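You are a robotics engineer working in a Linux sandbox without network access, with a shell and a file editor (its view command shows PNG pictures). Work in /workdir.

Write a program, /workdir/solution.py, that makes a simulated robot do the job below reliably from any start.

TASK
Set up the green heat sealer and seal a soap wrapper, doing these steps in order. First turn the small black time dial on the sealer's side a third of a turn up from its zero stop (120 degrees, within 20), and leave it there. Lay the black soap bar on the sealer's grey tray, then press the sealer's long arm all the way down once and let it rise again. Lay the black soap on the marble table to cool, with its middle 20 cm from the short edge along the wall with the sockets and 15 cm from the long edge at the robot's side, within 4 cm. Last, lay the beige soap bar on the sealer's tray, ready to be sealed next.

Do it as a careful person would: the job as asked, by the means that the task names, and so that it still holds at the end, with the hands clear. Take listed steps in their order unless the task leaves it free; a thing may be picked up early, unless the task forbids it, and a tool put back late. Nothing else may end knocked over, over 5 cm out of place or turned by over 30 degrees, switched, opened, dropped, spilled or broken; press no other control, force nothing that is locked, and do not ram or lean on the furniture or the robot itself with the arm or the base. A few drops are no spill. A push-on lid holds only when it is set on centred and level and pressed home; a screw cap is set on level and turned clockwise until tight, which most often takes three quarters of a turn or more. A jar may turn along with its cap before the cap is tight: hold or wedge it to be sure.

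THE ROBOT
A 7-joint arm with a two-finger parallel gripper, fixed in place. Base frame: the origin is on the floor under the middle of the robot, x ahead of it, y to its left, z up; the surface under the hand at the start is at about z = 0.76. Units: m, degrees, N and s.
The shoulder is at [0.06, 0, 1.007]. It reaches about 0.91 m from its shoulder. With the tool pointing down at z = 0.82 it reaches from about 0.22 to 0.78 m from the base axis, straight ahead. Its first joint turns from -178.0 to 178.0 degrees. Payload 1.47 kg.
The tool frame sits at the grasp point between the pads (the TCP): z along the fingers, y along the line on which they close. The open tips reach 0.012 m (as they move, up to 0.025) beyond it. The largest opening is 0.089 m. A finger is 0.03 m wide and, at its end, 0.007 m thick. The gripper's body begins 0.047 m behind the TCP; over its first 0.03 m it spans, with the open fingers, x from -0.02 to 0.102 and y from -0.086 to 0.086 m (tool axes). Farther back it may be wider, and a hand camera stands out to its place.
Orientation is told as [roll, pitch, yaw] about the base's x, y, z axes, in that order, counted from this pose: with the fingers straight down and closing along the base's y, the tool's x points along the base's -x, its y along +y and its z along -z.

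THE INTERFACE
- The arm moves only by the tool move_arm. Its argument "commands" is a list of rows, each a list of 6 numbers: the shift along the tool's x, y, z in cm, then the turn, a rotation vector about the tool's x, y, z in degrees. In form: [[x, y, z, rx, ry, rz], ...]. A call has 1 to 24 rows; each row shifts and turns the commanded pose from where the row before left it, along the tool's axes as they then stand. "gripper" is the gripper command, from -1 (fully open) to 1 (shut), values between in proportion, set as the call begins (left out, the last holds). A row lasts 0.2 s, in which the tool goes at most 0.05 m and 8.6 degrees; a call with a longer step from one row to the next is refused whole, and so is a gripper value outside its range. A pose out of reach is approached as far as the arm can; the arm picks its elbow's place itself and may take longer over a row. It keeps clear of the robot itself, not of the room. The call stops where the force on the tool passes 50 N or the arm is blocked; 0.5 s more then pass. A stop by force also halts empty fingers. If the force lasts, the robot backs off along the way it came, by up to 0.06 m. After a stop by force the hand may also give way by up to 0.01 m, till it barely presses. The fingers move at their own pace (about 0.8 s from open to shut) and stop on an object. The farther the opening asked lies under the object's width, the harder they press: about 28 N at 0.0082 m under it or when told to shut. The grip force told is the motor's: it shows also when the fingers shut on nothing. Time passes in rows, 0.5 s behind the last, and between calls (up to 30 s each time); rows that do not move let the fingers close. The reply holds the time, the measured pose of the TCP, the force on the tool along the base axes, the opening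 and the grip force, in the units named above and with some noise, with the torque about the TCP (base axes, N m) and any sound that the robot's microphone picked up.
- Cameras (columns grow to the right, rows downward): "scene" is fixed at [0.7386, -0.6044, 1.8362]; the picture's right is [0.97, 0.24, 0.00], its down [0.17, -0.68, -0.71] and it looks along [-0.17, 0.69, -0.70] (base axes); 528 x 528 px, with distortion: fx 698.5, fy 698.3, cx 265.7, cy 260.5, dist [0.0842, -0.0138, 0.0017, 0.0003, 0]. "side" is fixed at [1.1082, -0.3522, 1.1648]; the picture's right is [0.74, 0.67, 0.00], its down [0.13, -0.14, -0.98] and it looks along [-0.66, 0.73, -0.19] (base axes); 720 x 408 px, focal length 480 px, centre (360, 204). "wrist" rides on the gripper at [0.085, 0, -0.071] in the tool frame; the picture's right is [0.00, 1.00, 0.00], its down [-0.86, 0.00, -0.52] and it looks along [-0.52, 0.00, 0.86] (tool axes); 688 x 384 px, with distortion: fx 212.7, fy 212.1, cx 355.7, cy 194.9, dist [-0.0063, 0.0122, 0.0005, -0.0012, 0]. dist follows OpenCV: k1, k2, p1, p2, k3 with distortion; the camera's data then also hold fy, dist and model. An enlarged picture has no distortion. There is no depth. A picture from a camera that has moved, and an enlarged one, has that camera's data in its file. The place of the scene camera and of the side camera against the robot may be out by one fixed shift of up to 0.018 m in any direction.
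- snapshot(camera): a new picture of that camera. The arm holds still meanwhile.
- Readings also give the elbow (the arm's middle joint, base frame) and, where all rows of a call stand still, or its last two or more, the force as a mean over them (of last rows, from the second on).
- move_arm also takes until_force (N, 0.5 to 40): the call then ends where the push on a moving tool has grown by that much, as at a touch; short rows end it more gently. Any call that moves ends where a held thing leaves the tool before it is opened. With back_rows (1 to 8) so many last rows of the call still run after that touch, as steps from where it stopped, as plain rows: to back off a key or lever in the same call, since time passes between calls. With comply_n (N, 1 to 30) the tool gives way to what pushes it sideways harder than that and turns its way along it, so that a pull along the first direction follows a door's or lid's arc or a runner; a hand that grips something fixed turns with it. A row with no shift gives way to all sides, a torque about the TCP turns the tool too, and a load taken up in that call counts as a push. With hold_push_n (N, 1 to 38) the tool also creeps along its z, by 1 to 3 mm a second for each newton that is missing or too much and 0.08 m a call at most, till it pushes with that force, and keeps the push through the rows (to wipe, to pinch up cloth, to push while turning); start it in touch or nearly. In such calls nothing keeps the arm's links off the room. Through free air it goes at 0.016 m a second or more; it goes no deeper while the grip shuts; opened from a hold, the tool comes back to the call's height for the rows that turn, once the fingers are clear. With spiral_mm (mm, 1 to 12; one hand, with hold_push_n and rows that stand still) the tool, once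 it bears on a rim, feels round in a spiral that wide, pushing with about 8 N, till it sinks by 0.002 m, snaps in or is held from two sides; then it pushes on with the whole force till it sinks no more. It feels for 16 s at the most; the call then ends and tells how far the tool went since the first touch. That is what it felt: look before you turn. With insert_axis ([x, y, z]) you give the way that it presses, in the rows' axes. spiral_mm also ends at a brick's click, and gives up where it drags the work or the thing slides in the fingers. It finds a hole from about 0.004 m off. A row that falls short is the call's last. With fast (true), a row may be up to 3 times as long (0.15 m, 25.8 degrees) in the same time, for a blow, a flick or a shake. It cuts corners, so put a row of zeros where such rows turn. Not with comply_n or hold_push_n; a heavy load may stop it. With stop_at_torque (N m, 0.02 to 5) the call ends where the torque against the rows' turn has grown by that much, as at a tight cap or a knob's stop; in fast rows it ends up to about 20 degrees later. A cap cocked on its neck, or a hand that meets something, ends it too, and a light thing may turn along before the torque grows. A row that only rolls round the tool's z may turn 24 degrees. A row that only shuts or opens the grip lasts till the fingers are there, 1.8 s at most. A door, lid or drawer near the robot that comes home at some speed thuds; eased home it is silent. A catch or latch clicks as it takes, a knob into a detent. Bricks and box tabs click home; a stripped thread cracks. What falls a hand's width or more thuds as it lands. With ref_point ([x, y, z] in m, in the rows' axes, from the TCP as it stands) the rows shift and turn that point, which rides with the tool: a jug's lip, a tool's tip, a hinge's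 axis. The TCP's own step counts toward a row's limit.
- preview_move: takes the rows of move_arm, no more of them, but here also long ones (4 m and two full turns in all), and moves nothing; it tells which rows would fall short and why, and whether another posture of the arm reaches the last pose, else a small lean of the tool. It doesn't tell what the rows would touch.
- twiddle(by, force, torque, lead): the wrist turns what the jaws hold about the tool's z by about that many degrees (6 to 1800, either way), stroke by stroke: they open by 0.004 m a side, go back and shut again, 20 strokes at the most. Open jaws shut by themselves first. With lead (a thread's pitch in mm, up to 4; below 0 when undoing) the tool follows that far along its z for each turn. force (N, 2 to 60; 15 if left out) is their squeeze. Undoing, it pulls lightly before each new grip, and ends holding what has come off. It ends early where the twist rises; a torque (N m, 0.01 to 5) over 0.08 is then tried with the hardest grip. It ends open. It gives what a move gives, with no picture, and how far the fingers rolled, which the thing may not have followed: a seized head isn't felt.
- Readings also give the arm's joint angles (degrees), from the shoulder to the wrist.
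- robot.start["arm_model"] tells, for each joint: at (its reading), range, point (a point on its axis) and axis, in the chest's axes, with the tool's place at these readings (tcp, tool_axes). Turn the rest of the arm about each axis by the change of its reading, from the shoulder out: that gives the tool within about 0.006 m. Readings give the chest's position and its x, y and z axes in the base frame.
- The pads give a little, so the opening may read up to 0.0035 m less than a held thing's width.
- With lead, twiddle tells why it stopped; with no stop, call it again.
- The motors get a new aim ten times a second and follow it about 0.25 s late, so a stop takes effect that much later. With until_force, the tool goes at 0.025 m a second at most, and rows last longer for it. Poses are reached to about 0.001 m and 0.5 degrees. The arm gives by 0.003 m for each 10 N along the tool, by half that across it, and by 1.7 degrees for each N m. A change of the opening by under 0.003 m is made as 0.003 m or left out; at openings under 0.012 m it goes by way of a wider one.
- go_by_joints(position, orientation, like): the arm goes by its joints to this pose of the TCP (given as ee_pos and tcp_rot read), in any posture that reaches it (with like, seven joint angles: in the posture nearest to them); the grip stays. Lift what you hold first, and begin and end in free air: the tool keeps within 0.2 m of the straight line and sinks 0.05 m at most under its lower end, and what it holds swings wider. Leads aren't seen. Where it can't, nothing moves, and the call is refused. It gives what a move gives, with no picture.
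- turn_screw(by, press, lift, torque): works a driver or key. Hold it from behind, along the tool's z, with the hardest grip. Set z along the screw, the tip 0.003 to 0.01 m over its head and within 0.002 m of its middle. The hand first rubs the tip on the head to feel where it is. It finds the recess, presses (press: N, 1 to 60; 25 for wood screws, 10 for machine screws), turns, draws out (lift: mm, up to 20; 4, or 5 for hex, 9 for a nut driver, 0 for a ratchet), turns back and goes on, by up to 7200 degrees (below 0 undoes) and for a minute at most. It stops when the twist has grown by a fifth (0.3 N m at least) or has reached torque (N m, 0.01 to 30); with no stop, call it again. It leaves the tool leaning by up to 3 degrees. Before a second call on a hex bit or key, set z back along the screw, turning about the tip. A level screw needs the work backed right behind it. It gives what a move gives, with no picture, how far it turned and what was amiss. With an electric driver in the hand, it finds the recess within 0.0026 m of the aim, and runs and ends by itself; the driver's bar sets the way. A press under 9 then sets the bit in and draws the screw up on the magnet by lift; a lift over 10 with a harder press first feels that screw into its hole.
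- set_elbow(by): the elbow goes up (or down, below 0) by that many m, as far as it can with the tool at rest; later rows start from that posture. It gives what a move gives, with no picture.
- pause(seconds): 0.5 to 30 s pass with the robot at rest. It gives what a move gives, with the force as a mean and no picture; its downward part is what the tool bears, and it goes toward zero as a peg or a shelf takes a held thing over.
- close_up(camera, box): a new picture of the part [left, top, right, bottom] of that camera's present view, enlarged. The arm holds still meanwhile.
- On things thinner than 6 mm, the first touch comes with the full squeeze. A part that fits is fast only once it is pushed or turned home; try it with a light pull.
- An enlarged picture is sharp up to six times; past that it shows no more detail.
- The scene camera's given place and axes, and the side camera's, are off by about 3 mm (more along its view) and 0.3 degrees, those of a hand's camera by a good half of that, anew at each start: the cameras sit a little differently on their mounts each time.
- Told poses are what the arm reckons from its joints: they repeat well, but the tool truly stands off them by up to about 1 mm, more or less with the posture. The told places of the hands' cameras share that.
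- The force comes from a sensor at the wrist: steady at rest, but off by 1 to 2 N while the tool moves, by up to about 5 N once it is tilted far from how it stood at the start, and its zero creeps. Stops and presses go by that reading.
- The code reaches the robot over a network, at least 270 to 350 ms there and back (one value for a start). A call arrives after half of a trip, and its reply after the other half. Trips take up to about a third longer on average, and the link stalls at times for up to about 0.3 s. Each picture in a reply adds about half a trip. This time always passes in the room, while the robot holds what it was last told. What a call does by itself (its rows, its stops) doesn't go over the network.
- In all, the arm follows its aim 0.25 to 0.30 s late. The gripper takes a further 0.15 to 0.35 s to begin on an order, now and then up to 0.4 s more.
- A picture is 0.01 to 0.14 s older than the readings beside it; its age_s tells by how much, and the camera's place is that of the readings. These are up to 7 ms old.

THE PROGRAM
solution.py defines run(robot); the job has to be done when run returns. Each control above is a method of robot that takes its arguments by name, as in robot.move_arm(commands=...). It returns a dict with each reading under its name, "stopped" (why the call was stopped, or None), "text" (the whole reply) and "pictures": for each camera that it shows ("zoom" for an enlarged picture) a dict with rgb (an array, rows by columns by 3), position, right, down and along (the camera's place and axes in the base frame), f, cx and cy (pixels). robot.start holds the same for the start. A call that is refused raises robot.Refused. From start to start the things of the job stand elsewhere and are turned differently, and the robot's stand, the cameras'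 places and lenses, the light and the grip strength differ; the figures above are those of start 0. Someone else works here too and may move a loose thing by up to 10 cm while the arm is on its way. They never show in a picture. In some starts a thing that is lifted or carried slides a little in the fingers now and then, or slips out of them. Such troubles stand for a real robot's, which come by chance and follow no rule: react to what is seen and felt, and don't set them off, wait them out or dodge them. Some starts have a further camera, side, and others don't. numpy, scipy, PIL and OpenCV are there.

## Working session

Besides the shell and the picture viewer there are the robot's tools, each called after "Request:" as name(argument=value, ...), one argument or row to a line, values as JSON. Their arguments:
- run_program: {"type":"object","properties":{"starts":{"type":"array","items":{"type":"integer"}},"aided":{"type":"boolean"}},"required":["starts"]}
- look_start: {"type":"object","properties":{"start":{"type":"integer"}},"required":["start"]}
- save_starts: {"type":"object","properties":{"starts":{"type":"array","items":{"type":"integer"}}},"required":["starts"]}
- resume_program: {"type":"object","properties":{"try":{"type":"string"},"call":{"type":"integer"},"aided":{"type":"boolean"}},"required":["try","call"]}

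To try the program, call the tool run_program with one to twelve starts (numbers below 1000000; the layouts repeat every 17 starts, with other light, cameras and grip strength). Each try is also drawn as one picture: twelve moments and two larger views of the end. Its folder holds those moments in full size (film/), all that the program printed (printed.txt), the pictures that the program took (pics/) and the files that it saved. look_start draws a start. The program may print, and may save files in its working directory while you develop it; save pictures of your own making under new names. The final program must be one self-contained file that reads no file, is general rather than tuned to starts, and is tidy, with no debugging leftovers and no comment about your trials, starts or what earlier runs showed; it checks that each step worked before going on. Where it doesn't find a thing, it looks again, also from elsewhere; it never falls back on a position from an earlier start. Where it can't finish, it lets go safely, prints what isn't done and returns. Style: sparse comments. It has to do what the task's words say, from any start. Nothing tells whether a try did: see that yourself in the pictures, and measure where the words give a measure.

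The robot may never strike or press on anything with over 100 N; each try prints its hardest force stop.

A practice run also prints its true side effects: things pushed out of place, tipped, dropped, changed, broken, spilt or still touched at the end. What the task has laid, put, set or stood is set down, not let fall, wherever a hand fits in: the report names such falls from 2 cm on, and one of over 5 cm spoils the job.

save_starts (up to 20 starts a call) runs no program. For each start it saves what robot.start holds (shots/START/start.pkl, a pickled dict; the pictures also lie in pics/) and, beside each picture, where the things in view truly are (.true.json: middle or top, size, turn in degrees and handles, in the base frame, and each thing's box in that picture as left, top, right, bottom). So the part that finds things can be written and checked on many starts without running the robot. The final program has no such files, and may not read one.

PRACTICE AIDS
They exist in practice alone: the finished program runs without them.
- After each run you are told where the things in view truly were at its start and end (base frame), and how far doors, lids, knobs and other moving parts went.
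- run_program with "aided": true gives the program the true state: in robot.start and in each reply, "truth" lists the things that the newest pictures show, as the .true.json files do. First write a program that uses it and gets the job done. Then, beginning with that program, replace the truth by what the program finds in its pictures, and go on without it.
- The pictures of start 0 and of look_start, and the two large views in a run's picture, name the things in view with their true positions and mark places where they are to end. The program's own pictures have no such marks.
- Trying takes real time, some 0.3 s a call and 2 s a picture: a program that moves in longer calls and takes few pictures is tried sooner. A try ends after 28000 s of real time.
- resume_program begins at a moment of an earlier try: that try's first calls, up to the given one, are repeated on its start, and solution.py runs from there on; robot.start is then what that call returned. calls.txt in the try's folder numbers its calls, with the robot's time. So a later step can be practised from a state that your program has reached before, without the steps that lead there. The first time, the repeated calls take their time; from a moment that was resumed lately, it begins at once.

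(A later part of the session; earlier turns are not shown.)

Request:
run_program(
  starts=[7500,7501,7502,7503,7504,7505,7506,7507,7508,7509,7510,7511],
)

```text
start 7500: the program ran to its end; ended at 322 s after 153 calls; force stops 0; side effects: none; picture: runs/039_start7500/film.png
truly, at the start (base frame, m): sealer time dial middle [0.62, 0.292, 0.79], turned to 0.0 degrees (shut 0.0, open 240.0); soap bar middle [0.387, -0.116, 0.772], turned 103.0 degrees; sealer tray top [0.755, 0.271, 0.818], turned 0.0 degrees; sealer arm middle [0.743, 0.34, 0.912], turned to 22.0 degrees (shut 22.0, open 0.0); marble table top [0.8, -0.515, 0.76], turned -90.0 degrees; soap bar middle [0.468, 0.353, 0.772], turned 113.0 degrees
truly, at the end (base frame, m): sealer time dial middle [0.62, 0.292, 0.79], turned to 119.8 degrees (shut 0.0, open 240.0); soap bar middle [0.362, 0.243, 0.772], turned -75.0 degrees; sealer tray top [0.755, 0.271, 0.818], turned 0.0 degrees; sealer arm middle [0.743, 0.34, 0.912], turned to 22.0 degrees (shut 22.0, open 0.0); marble table top [0.8, -0.515, 0.76], turned -90.0 degrees; soap bar middle [0.751, 0.233, 0.83], turned 30.0 degrees; heat sealer plug middle [0.515, 0.458, 0.93], turned 0.0 degrees; zip pouch middle [0.715, 0.075, 0.776], turned -86.0 degrees; heat sealer middle [0.725, 0.262, 0.81], turned 0.0 degrees; heat sealer cord middle [0.523, 0.422, 0.804]
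truly, parts that move: sealer time dial turns from 0 (shut) to 240 (open) degrees: 0 at the start, 0 to 119.8 on the way, 119.8 at the end; sealer arm turns from 22 (shut) to 0 (open) degrees: 22 at the start, -0 to 22 on the way, 22 at the end; parcel scale tare button slides from 0 (shut) to 2 (open) mm: -0 at the start, -0 to -0 on the way, -0 at the end; printer power key slides from 0 (shut) to 2 (open) mm: -0 at the start, -0 to -0 on the way, -0 at the end; printer lid turns from 0 (shut) to 100 (open) degrees: -0 at the start, -0 to -0 on the way, -0 at the end
Done: the dial is set, the black soap is sealed and cooling, the beige soap is on the tray.

start 7501: the program ran to its end; ended at 222 s after 106 calls; force stops 0; side effects: none; picture: runs/039_start7501/film.png
truly, at the start (base frame, m): sealer time dial middle [0.62, 0.292, 0.79], turned to 0.0 degrees (shut 0.0, open 240.0); soap bar middle [0.411, 0.121, 0.772], turned 109.0 degrees; sealer tray top [0.755, 0.271, 0.818], turned 0.0 degrees; sealer arm middle [0.743, 0.34, 0.912], turned to 22.0 degrees (shut 22.0, open 0.0); soap bar middle [0.327, 0.107, 0.772], turned -87.0 degrees
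truly, at the end (base frame, m): sealer time dial middle [0.62, 0.292, 0.79], turned to 120.8 degrees (shut 0.0, open 240.0); soap bar middle [0.368, 0.249, 0.772], turned 120.0 degrees; sealer tray top [0.755, 0.271, 0.818], turned 0.0 degrees; sealer arm middle [0.743, 0.34, 0.912], turned to 22.0 degrees (shut 22.0, open 0.0); marble table top [0.8, -0.515, 0.76], turned -90.0 degrees; soap bar middle [0.752, 0.233, 0.83], turned -149.0 degrees; heat sealer plug middle [0.515, 0.458, 0.93], turned 0.0 degrees; zip pouch middle [0.715, 0.075, 0.776], turned -86.0 degrees; heat sealer middle [0.725, 0.262, 0.81], turned 0.0 degrees; heat sealer cord middle [0.523, 0.422, 0.804]
truly, parts that move: sealer time dial turns from 0 (shut) to 240 (open) degrees: 0 at the start, 0 to 120.8 on the way, 120.8 at the end; sealer arm turns from 22 (shut) to 0 (open) degrees: 22 at the start, -0 to 22 on the way, 22 at the end; parcel scale tare button slides from 0 (shut) to 2 (open) mm: -0 at the start, -0 to -0 on the way, -0 at the end; printer power key slides from 0 (shut) to 2 (open) mm: -0 at the start, -0 to -0 on the way, -0 at the end; printer lid turns from 0 (shut) to 100 (open) degrees: -0 at the start, -0 to -0 on the way, -0 at the end
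Done: the dial is set, the black soap is sealed and cooling, the beige soap is on the tray.

start 7502: the program ran to its end; ended at 235 s after 116 calls; force stops 0; side effects: none; picture: runs/039_start7502/film.png
truly, at the start (base frame, m): sealer time dial middle [0.62, 0.292, 0.79], turned to 0.0 degrees (shut 0.0, open 240.0); soap bar middle [0.385, -0.092, 0.772], turned 1.0 degrees; sealer tray top [0.755, 0.271, 0.818], turned 0.0 degrees; sealer arm middle [0.743, 0.34, 0.912], turned to 22.0 degrees (shut 22.0, open 0.0); marble table top [0.8, -0.515, 0.76], turned -90.0 degrees; soap bar middle [0.48, 0.018, 0.772], turned -177.0 degrees
truly, at the end (base frame, m): sealer time dial middle [0.62, 0.292, 0.79], turned to 117.0 degrees (shut 0.0, open 240.0); soap bar middle [0.358, 0.252, 0.772], turned 121.0 degrees; sealer tray top [0.755, 0.271, 0.818], turned 0.0 degrees; sealer arm middle [0.743, 0.34, 0.912], turned to 22.0 degrees (shut 22.0, open 0.0); marble table top [0.8, -0.515, 0.76], turned -90.0 degrees; soap bar middle [0.742, 0.228, 0.83], turned -150.0 degrees; heat sealer plug middle [0.515, 0.458, 0.93], turned 0.0 degrees; zip pouch middle [0.715, 0.075, 0.776], turned -86.0 degrees; heat sealer middle [0.725, 0.262, 0.81], turned 0.0 degrees; heat sealer cord middle [0.523, 0.422, 0.804]
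truly, parts that move: sealer time dial turns from 0 (shut) to 240 (open) degrees: 0 at the start, 0 to 117 on the way, 117 at the end; sealer arm turns from 22 (shut) to 0 (open) degrees: 22 at the start, -0 to 22 on the way, 22 at the end; parcel scale tare button slides from 0 (shut) to 2 (open) mm: -0 at the start, -0 to -0 on the way, -0 at the end; printer power key slides from 0 (shut) to 2 (open) mm: -0 at the start, -0 to -0 on the way, -0 at the end; printer lid turns from 0 (shut) to 100 (open) degrees: -0 at the start, -0 to -0 on the way, -0 at the end
Done: the dial is set, the black soap is sealed and cooling, the beige soap is on the tray.

start 7503: the program ran to its end; ended at 233 s after 109 calls; force stops 0; side effects: none; picture: runs/039_start7503/film.png
truly, at the start (base frame, m): sealer time dial middle [0.62, 0.293, 0.79], turned to 0.0 degrees (shut 0.0, open 240.0); soap bar middle [0.388, 0.21, 0.772], turned -88.0 degrees; sealer tray top [0.755, 0.271, 0.818], turned 0.0 degrees; sealer arm middle [0.743, 0.34, 0.912], turned to 22.0 degrees (shut 22.0, open 0.0); marble table top [0.8, -0.515, 0.76], turned -90.0 degrees; soap bar middle [0.488, -0.014, 0.772], turned -85.0 degrees; zip pouch middle [0.6, -0.08, 0.776], turned -8.0 degrees
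truly, at the end (base frame, m): sealer time dial middle [0.62, 0.293, 0.79], turned to 120.6 degrees (shut 0.0, open 240.0); soap bar middle [0.361, 0.255, 0.772], turned -60.0 degrees; sealer tray top [0.755, 0.271, 0.818], turned 0.0 degrees; sealer arm middle [0.743, 0.34, 0.912], turned to 22.0 degrees (shut 22.0, open 0.0); marble table top [0.8, -0.515, 0.76], turned -90.0 degrees; soap bar middle [0.753, 0.233, 0.83], turned 30.0 degrees; heat sealer plug middle [0.515, 0.458, 0.93], turned 0.0 degrees; zip pouch middle [0.715, 0.075, 0.776], turned -86.0 degrees; heat sealer middle [0.725, 0.262, 0.81], turned 0.0 degrees; heat sealer cord middle [0.523, 0.422, 0.804]
truly, parts that move: sealer time dial turns from 0 (shut) to 240 (open) degrees: 0 at the start, 0 to 120.6 on the way, 120.6 at the end; sealer arm turns from 22 (shut) to 0 (open) degrees: 22 at the start, -0 to 22 on the way, 22 at the end; parcel scale tare button slides from 0 (shut) to 2 (open) mm: -0 at the start, -0 to -0 on the way, -0 at the end; printer power key slides from 0 (shut) to 2 (open) mm: -0 at the start, -0 to -0 on the way, -0 at the end; printer lid turns from 0 (shut) to 100 (open) degrees: -0 at the start, -0 to -0 on the way, -0 at the end
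Done: the dial is set, the black soap is sealed and cooling, the beige soap is on the tray.

start 7504: the program ran to its end; ended at 291 s after 136 calls; force stops 0; side effects: none; picture: runs/039_start7504/film.png
truly, at the start (base frame, m): sealer time dial middle [0.67, 0.242, 0.79], turned to 0.0 degrees (shut 0.0, open 240.0); soap bar middle [0.416, 0.084, 0.772], turned 137.0 degrees; sealer tray top [0.805, 0.221, 0.818], turned 0.0 degrees; sealer arm middle [0.793, 0.29, 0.912], turned to 22.0 degrees (shut 22.0, open 0.0); marble table top [0.85, -0.565, 0.76], turned -90.0 degrees; soap bar middle [0.54, 0.178, 0.772], turned -129.0 degrees
truly, at the end (base frame, m): sealer time dial middle [0.67, 0.242, 0.79], turned to 118.2 degrees (shut 0.0, open 240.0); soap bar middle [0.421, 0.197, 0.772], turned 105.0 degrees; sealer tray top [0.805, 0.221, 0.818], turned 0.0 degrees; sealer arm middle [0.793, 0.29, 0.912], turned to 22.0 degrees (shut 22.0, open 0.0); marble table top [0.85, -0.565, 0.76], turned -90.0 degrees; soap bar middle [0.794, 0.191, 0.83], turned -150.0 degrees; heat sealer plug middle [0.565, 0.408, 0.93], turned 0.0 degrees; zip pouch middle [0.765, 0.025, 0.776], turned -86.0 degrees; heat sealer middle [0.775, 0.212, 0.81], turned 0.0 degrees; heat sealer cord middle [0.573, 0.372, 0.804]
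truly, parts that move: sealer time dial turns from 0 (shut) to 240 (open) degrees: 0 at the start, 0 to 118.5 on the way, 118.2 at the end; sealer arm turns from 22 (shut) to 0 (open) degrees: 22 at the start, -0 to 22 on the way, 22 at the end; parcel scale tare button slides from 0 (shut) to 2 (open) mm: -0 at the start, -0 to -0 on the way, -0 at the end; printer power key slides from 0 (shut) to 2 (open) mm: -0 at the start, -0 to -0 on the way, -0 at the end; printer lid turns from 0 (shut) to 100 (open) degrees: -0 at the start, -0 to -0 on the way, -0 at the end
Done: the dial is set, the black soap is sealed and cooling, the beige soap is on the tray.

start 7505: the program ran to its end; ended at 267 s after 123 calls; force stops 0; side effects: none; picture: runs/039_start7505/film.png
truly, at the start (base frame, m): sealer time dial middle [0.67, 0.242, 0.79], turned to 0.0 degrees (shut 0.0, open 240.0); soap bar middle [0.396, 0.109, 0.772], turned 159.0 degrees; sealer tray top [0.805, 0.221, 0.818], turned 0.0 degrees; sealer arm middle [0.793, 0.29, 0.912], turned to 22.0 degrees (shut 22.0, open 0.0); marble table top [0.85, -0.565, 0.76], turned -90.0 degrees; soap bar middle [0.459, -0.089, 0.772], turned -83.0 degrees; heat sealer plug middle [0.565, 0.408, 0.93], turned 0.0 degrees
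truly, at the end (base frame, m): sealer time dial middle [0.67, 0.242, 0.79], turned to 120.5 degrees (shut 0.0, open 240.0); soap bar middle [0.421, 0.196, 0.772], turned 105.0 degrees; sealer tray top [0.805, 0.221, 0.818], turned 0.0 degrees; sealer arm middle [0.793, 0.29, 0.912], turned to 22.0 degrees (shut 22.0, open 0.0); marble table top [0.85, -0.565, 0.76], turned -90.0 degrees; soap bar middle [0.805, 0.191, 0.83], turned 30.0 degrees; heat sealer plug middle [0.565, 0.408, 0.93], turned 0.0 degrees; zip pouch middle [0.765, 0.025, 0.776], turned -86.0 degrees; heat sealer middle [0.775, 0.212, 0.81], turned 0.0 degrees; heat sealer cord middle [0.573, 0.372, 0.804]
truly, parts that move: sealer time dial turns from 0 (shut) to 240 (open) degrees: 0 at the start, 0 to 120.5 on the way, 120.5 at the end; sealer arm turns from 22 (shut) to 0 (open) degrees: 22 at the start, -0 to 22 on the way, 22 at the end; parcel scale tare button slides from 0 (shut) to 2 (open) mm: -0 at the start, -0 to -0 on the way, -0 at the end
Done: the dial is set, the black soap is sealed and cooling, the beige soap is on the tray.

start 7506: the program ran to its end; ended at 240 s after 109 calls; force stops 0; side effects: none; picture: runs/039_start7506/film.png
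truly, at the start (base frame, m): sealer time dial middle [0.62, 0.292, 0.79], turned to 0.0 degrees (shut 0.0, open 240.0); soap bar middle [0.453, 0.036, 0.772], turned 156.0 degrees; sealer tray top [0.755, 0.271, 0.818], turned 0.0 degrees; sealer arm middle [0.743, 0.34, 0.912], turned to 22.0 degrees (shut 22.0, open 0.0); marble table top [0.8, -0.515, 0.76], turned -90.0 degrees; soap bar middle [0.33, 0.132, 0.772], turned 62.0 degrees
truly, at the end (base frame, m): sealer time dial middle [0.62, 0.292, 0.79], turned to 121.9 degrees (shut 0.0, open 240.0); soap bar middle [0.369, 0.249, 0.772], turned 120.0 degrees; sealer tray top [0.755, 0.271, 0.818], turned 0.0 degrees; sealer arm middle [0.743, 0.34, 0.912], turned to 22.0 degrees (shut 22.0, open 0.0); marble table top [0.8, -0.515, 0.76], turned -90.0 degrees; soap bar middle [0.751, 0.23, 0.83], turned -150.0 degrees; heat sealer plug middle [0.515, 0.458, 0.93], turned 0.0 degrees; zip pouch middle [0.715, 0.075, 0.776], turned -86.0 degrees; heat sealer middle [0.725, 0.262, 0.81], turned 0.0 degrees; heat sealer cord middle [0.523, 0.422, 0.804]
truly, parts that move: sealer time dial turns from 0 (shut) to 240 (open) degrees: 0 at the start, 0 to 121.9 on the way, 121.9 at the end; sealer arm turns from 22 (shut) to 0 (open) degrees: 22 at the start, -0 to 22 on the way, 22 at the end; parcel scale tare button slides from 0 (shut) to 2 (open) mm: -0 at the start, -0 to -0 on the way, -0 at the end; printer power key slides from 0 (shut) to 2 (open) mm: -0 at the start, -0 to -0 on the way, -0 at the end; printer lid turns from 0 (shut) to 100 (open) degrees: -0 at the start, -0 to -0 on the way, -0 at the end
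Done: the dial is set, the black soap is sealed and cooling, the beige soap is on the tray.

start 7507: the program ran to its end; ended at 241 s after 116 calls; force stops 0; side effects: none; picture: runs/039_start7507/film.png
truly, at the start (base frame, m): sealer time dial middle [0.62, 0.192, 0.79], turned to 0.0 degrees (shut 0.0, open 240.0); soap bar middle [0.414, -0.138, 0.772], turned -117.0 degrees; sealer tray top [0.755, 0.171, 0.818], turned 0.0 degrees; sealer arm middle [0.743, 0.24, 0.912], turned to 22.0 degrees (shut 22.0, open 0.0); marble table top [0.8, -0.615, 0.76], turned -90.0 degrees; soap bar middle [0.316, 0.008, 0.772], turned 122.0 degrees
truly, at the end (base frame, m): sealer time dial middle [0.62, 0.192, 0.79], turned to 119.9 degrees (shut 0.0, open 240.0); soap bar middle [0.364, 0.152, 0.772], turned -75.0 degrees; sealer tray top [0.755, 0.171, 0.818], turned 0.0 degrees; sealer arm middle [0.743, 0.24, 0.912], turned to 22.0 degrees (shut 22.0, open 0.0); marble table top [0.8, -0.615, 0.76], turned -90.0 degrees; soap bar middle [0.743, 0.14, 0.83], turned 90.0 degrees; heat sealer plug middle [0.515, 0.358, 0.93], turned 0.0 degrees; zip pouch middle [0.715, -0.025, 0.776], turned -86.0 degrees; heat sealer middle [0.725, 0.162, 0.81], turned 0.0 degrees; heat sealer cord middle [0.523, 0.322, 0.804]
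truly, parts that move: sealer time dial turns from 0 (shut) to 240 (open) degrees: 0 at the start, 0 to 119.9 on the way, 119.9 at the end; sealer arm turns from 22 (shut) to 0 (open) degrees: 22 at the start, -0 to 22 on the way, 22 at the end; parcel scale tare button slides from 0 (shut) to 2 (open) mm: -0 at the start, -0 to -0 on the way, -0 at the end; printer power key slides from 0 (shut) to 2 (open) mm: -0 at the start, -0 to -0 on the way, -0 at the end; printer lid turns from 0 (shut) to 100 (open) degrees: -0 at the start, -0 to -0 on the way, -0 at the end
Done: the dial is set, the black soap is sealed and cooling, the beige soap is on the tray.

start 7508: the program ran to its end; ended at 240 s after 110 calls; force stops 0; side effects: none; picture: runs/039_start7508/film.png
truly, at the start (base frame, m): sealer time dial middle [0.67, 0.242, 0.79], turned to 0.0 degrees (shut 0.0, open 240.0); soap bar middle [0.549, 0.014, 0.772], turned 1.0 degrees; sealer tray top [0.805, 0.221, 0.818], turned 0.0 degrees; sealer arm middle [0.793, 0.29, 0.912], turned to 22.0 degrees (shut 22.0, open 0.0); marble table top [0.85, -0.565, 0.76], turned -90.0 degrees; soap bar middle [0.552, 0.193, 0.772], turned 72.0 degrees
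truly, at the end (base frame, m): sealer time dial middle [0.67, 0.242, 0.79], turned to 117.8 degrees (shut 0.0, open 240.0); soap bar middle [0.42, 0.198, 0.772], turned 15.0 degrees; sealer tray top [0.805, 0.221, 0.818], turned 0.0 degrees; sealer arm middle [0.793, 0.29, 0.912], turned to 22.0 degrees (shut 22.0, open 0.0); marble table top [0.85, -0.565, 0.76], turned -90.0 degrees; soap bar middle [0.795, 0.189, 0.83], turned 30.0 degrees; heat sealer plug middle [0.565, 0.408, 0.93], turned 0.0 degrees; zip pouch middle [0.765, 0.025, 0.776], turned -86.0 degrees; heat sealer middle [0.775, 0.212, 0.81], turned 0.0 degrees; heat sealer cord middle [0.573, 0.372, 0.804]
truly, parts that move: sealer time dial turns from 0 (shut) to 240 (open) degrees: 0 at the start, 0 to 117.8 on the way, 117.8 at the end; sealer arm turns from 22 (shut) to 0 (open) degrees: 22 at the start, -0 to 22 on the way, 22 at the end; parcel scale tare button slides from 0 (shut) to 2 (open) mm: -0 at the start, -0 to -0 on the way, -0 at the end; printer power key slides from 0 (shut) to 2 (open) mm: -0 at the start, -0 to -0 on the way, -0 at the end; printer lid turns from 0 (shut) to 100 (open) degrees: -0 at the start, -0 to -0 on the way, -0 at the end
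Done: the dial is set, the black soap is sealed and cooling, the beige soap is on the tray.

start 7509: the program ran to its end; ended at 216 s after 105 calls; force stops 0; side effects: none; picture: runs/039_start7509/film.png
truly, at the start (base frame, m): sealer time dial middle [0.62, 0.242, 0.79], turned to 0.0 degrees (shut 0.0, open 240.0); soap bar middle [0.276, 0.052, 0.772], turned -170.0 degrees; sealer tray top [0.755, 0.221, 0.818], turned 0.0 degrees; sealer arm middle [0.743, 0.29, 0.912], turned to 22.0 degrees (shut 22.0, open 0.0); marble table top [0.8, -0.565, 0.76], turned -90.0 degrees; soap bar middle [0.472, 0.043, 0.772], turned 2.0 degrees
truly, at the end (base frame, m): sealer time dial middle [0.62, 0.242, 0.79], turned to 123.3 degrees (shut 0.0, open 240.0); soap bar middle [0.363, 0.198, 0.772], turned 105.0 degrees; sealer tray top [0.755, 0.221, 0.818], turned 0.0 degrees; sealer arm middle [0.743, 0.29, 0.912], turned to 22.0 degrees (shut 22.0, open 0.0); marble table top [0.8, -0.565, 0.76], turned -90.0 degrees; soap bar middle [0.75, 0.182, 0.83], turned 30.0 degrees; heat sealer plug middle [0.515, 0.408, 0.93], turned 0.0 degrees; zip pouch middle [0.715, 0.025, 0.776], turned -86.0 degrees; heat sealer middle [0.725, 0.212, 0.81], turned 0.0 degrees; heat sealer cord middle [0.523, 0.372, 0.804]
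truly, parts that move: sealer time dial turns from 0 (shut) to 240 (open) degrees: 0 at the start, 0 to 123.3 on the way, 123.3 at the end; sealer arm turns from 22 (shut) to 0 (open) degrees: 22 at the start, -0 to 22 on the way, 22 at the end; parcel scale tare button slides from 0 (shut) to 2 (open) mm: -0 at the start, -0 to -0 on the way, -0 at the end; printer power key slides from 0 (shut) to 2 (open) mm: -0 at the start, -0 to -0 on the way, -0 at the end; printer lid turns from 0 (shut) to 100 (open) degrees: -0 at the start, -0 to -0 on the way, -0 at the end
Done: the dial is set, the black soap is sealed and cooling, the beige soap is on the tray.

start 7510: the program ran to its end; ended at 233 s after 107 calls; force stops 0; side effects: none; picture: runs/039_start7510/film.png
truly, at the start (base frame, m): sealer time dial middle [0.62, 0.342, 0.79], turned to 0.0 degrees (shut 0.0, open 240.0); soap bar middle [0.552, 0.15, 0.772], turned -177.0 degrees; sealer tray top [0.755, 0.321, 0.818], turned 0.0 degrees; sealer arm middle [0.743, 0.39, 0.912], turned to 22.0 degrees (shut 22.0, open 0.0); marble table top [0.8, -0.465, 0.76], turned -90.0 degrees; soap bar middle [0.455, 0.355, 0.772], turned -98.0 degrees; heat sealer plug middle [0.515, 0.508, 0.93], turned 0.0 degrees
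truly, at the end (base frame, m): sealer time dial middle [0.62, 0.342, 0.79], turned to 119.8 degrees (shut 0.0, open 240.0); soap bar middle [0.372, 0.297, 0.772], turned 150.0 degrees; sealer tray top [0.755, 0.321, 0.818], turned 0.0 degrees; sealer arm middle [0.743, 0.39, 0.912], turned to 22.0 degrees (shut 22.0, open 0.0); marble table top [0.8, -0.465, 0.76], turned -90.0 degrees; soap bar middle [0.749, 0.281, 0.83], turned -150.0 degrees; heat sealer plug middle [0.515, 0.508, 0.93], turned 0.0 degrees; zip pouch middle [0.715, 0.125, 0.776], turned -86.0 degrees; heat sealer middle [0.725, 0.312, 0.81], turned 0.0 degrees; heat sealer cord middle [0.523, 0.472, 0.804]
truly, parts that move: sealer time dial turns from 0 (shut) to 240 (open) degrees: 0 at the start, 0 to 119.8 on the way, 119.8 at the end; sealer arm turns from 22 (shut) to 0 (open) degrees: 22 at the start, -0 to 22 on the way, 22 at the end; parcel scale tare button slides from 0 (shut) to 2 (open) mm: -0 at the start, -0 to -0 on the way, -0 at the end; printer power key slides from 0 (shut) to 2 (open) mm: -0 at the start, -0 to -0 on the way, -0 at the end; printer lid turns from 0 (shut) to 100 (open) degrees: -0 at the start, -0 to -0 on the way, -0 at the end
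Done: the dial is set, the black soap is sealed and cooling, the beige soap is on the tray.

start 7511: the program ran to its end; ended at 284 s after 130 calls; force stops 0; side effects: none; picture: runs/039_start7511/film.png
truly, at the start (base frame, m): sealer time dial middle [0.62, 0.343, 0.79], turned to 0.0 degrees (shut 0.0, open 240.0); soap bar middle [0.483, 0.036, 0.772], turned -97.0 degrees; sealer tray top [0.755, 0.321, 0.818], turned 0.0 degrees; sealer arm middle [0.743, 0.39, 0.912], turned to 22.0 degrees (shut 22.0, open 0.0); marble table top [0.8, -0.465, 0.76], turned -90.0 degrees; soap bar middle [0.551, 0.135, 0.772], turned -21.0 degrees; heat sealer plug middle [0.515, 0.508, 0.93], turned 0.0 degrees
truly, at the end (base frame, m): sealer time dial middle [0.62, 0.343, 0.79], turned to 119.4 degrees (shut 0.0, open 240.0); soap bar middle [0.372, 0.296, 0.772], turned -59.0 degrees; sealer tray top [0.755, 0.321, 0.818], turned 0.0 degrees; sealer arm middle [0.743, 0.39, 0.912], turned to 22.0 degrees (shut 22.0, open 0.0); marble table top [0.8, -0.465, 0.76], turned -90.0 degrees; soap bar middle [0.752, 0.284, 0.83], turned 30.0 degrees; heat sealer plug middle [0.515, 0.508, 0.93], turned 0.0 degrees; zip pouch middle [0.715, 0.125, 0.776], turned -86.0 degrees; heat sealer middle [0.725, 0.313, 0.81], turned 0.0 degrees; heat sealer cord middle [0.523, 0.472, 0.804]
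truly, parts that move: sealer time dial turns from 0 (shut) to 240 (open) degrees: 0 at the start, 0 to 119.5 on the way, 119.4 at the end; sealer arm turns from 22 (shut) to 0 (open) degrees: 22 at the start, -0 to 22 on the way, 22 at the end; parcel scale tare button slides from 0 (shut) to 2 (open) mm: -0 at the start, -0 to -0 on the way, -0 at the end; printer power key slides from 0 (shut) to 2 (open) mm: -0 at the start, -0 to -0 on the way, -0 at the end; printer lid turns from 0 (shut) to 100 (open) degrees: -0 at the start, -0 to -0 on the way, -0 at the end
Done: the dial is set, the black soap is sealed and cooling, the beige soap is on the tray.
```

```bash
cd /workdir && python dev/clean_brief.py 039
```

```text
7500 zooms 3 grip(0.39,-0.12) grip(0.39,-0.12) SET(0.75,0.24,0.88) grip(0.75,0.24) grip(0.60,0.17) SET(0.36,0.24,0.82) grip(0.47,0.35) SET(0.75,0.23,0.88)
7501 zooms 3 grip(0.41,0.12) SET(0.75,0.24,0.88) grip(0.75,0.24) SET(0.37,0.24,0.82) grip(0.33,0.10) SET(0.75,0.23,0.88)
7502 zooms 3 grip(0.37,-0.03) SET(0.74,0.23,0.88) grip(0.74,0.22) SET(0.36,0.25,0.82) grip(0.48,0.02) SET(0.74,0.23,0.88)
7503 zooms 3 grip(0.39,0.21) SET(0.75,0.23,0.88) grip(0.75,0.23) SET(0.36,0.25,0.82) grip(0.49,-0.01) SET(0.75,0.23,0.88)
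7504 zooms 3 grip(0.43,0.02) grip(0.42,0.02) SET(0.80,0.19,0.88) grip(0.80,0.19) SET(0.42,0.19,0.82) grip(0.54,0.18) SET(0.79,0.19,0.88)
7505 zooms 3 grip(0.40,0.11) SET(0.80,0.19,0.88) grip(0.78,0.17) SET(0.42,0.19,0.82) grip(0.46,-0.08) SET(0.80,0.19,0.88)
7506 zooms 3 grip(0.45,0.03) SET(0.75,0.23,0.88) grip(0.75,0.23) SET(0.37,0.25,0.82) grip(0.33,0.13) SET(0.75,0.23,0.88)
7507 zooms 3 grip(0.45,-0.06) SET(0.74,0.14,0.88) grip(0.74,0.14) SET(0.37,0.15,0.82) grip(0.32,0.00) SET(0.74,0.14,0.88)
7508 zooms 3 grip(0.55,0.01) SET(0.80,0.19,0.88) grip(0.80,0.19) SET(0.42,0.20,0.82) grip(0.55,0.19) SET(0.79,0.19,0.88)
7509 zooms 3 grip(0.28,0.06) SET(0.75,0.18,0.88) grip(0.75,0.18) SET(0.36,0.19,0.82) grip(0.47,0.04) SET(0.75,0.18,0.88)
7510 zooms 3 grip(0.55,0.15) SET(0.75,0.28,0.88) grip(0.75,0.28) SET(0.37,0.30,0.83) grip(0.46,0.35) SET(0.75,0.28,0.88)
7511 zooms 3 grip(0.48,0.03) SET(0.75,0.28,0.88) grip(0.75,0.26) SET(0.37,0.30,0.82) grip(0.55,0.14) SET(0.75,0.28,0.88)
```

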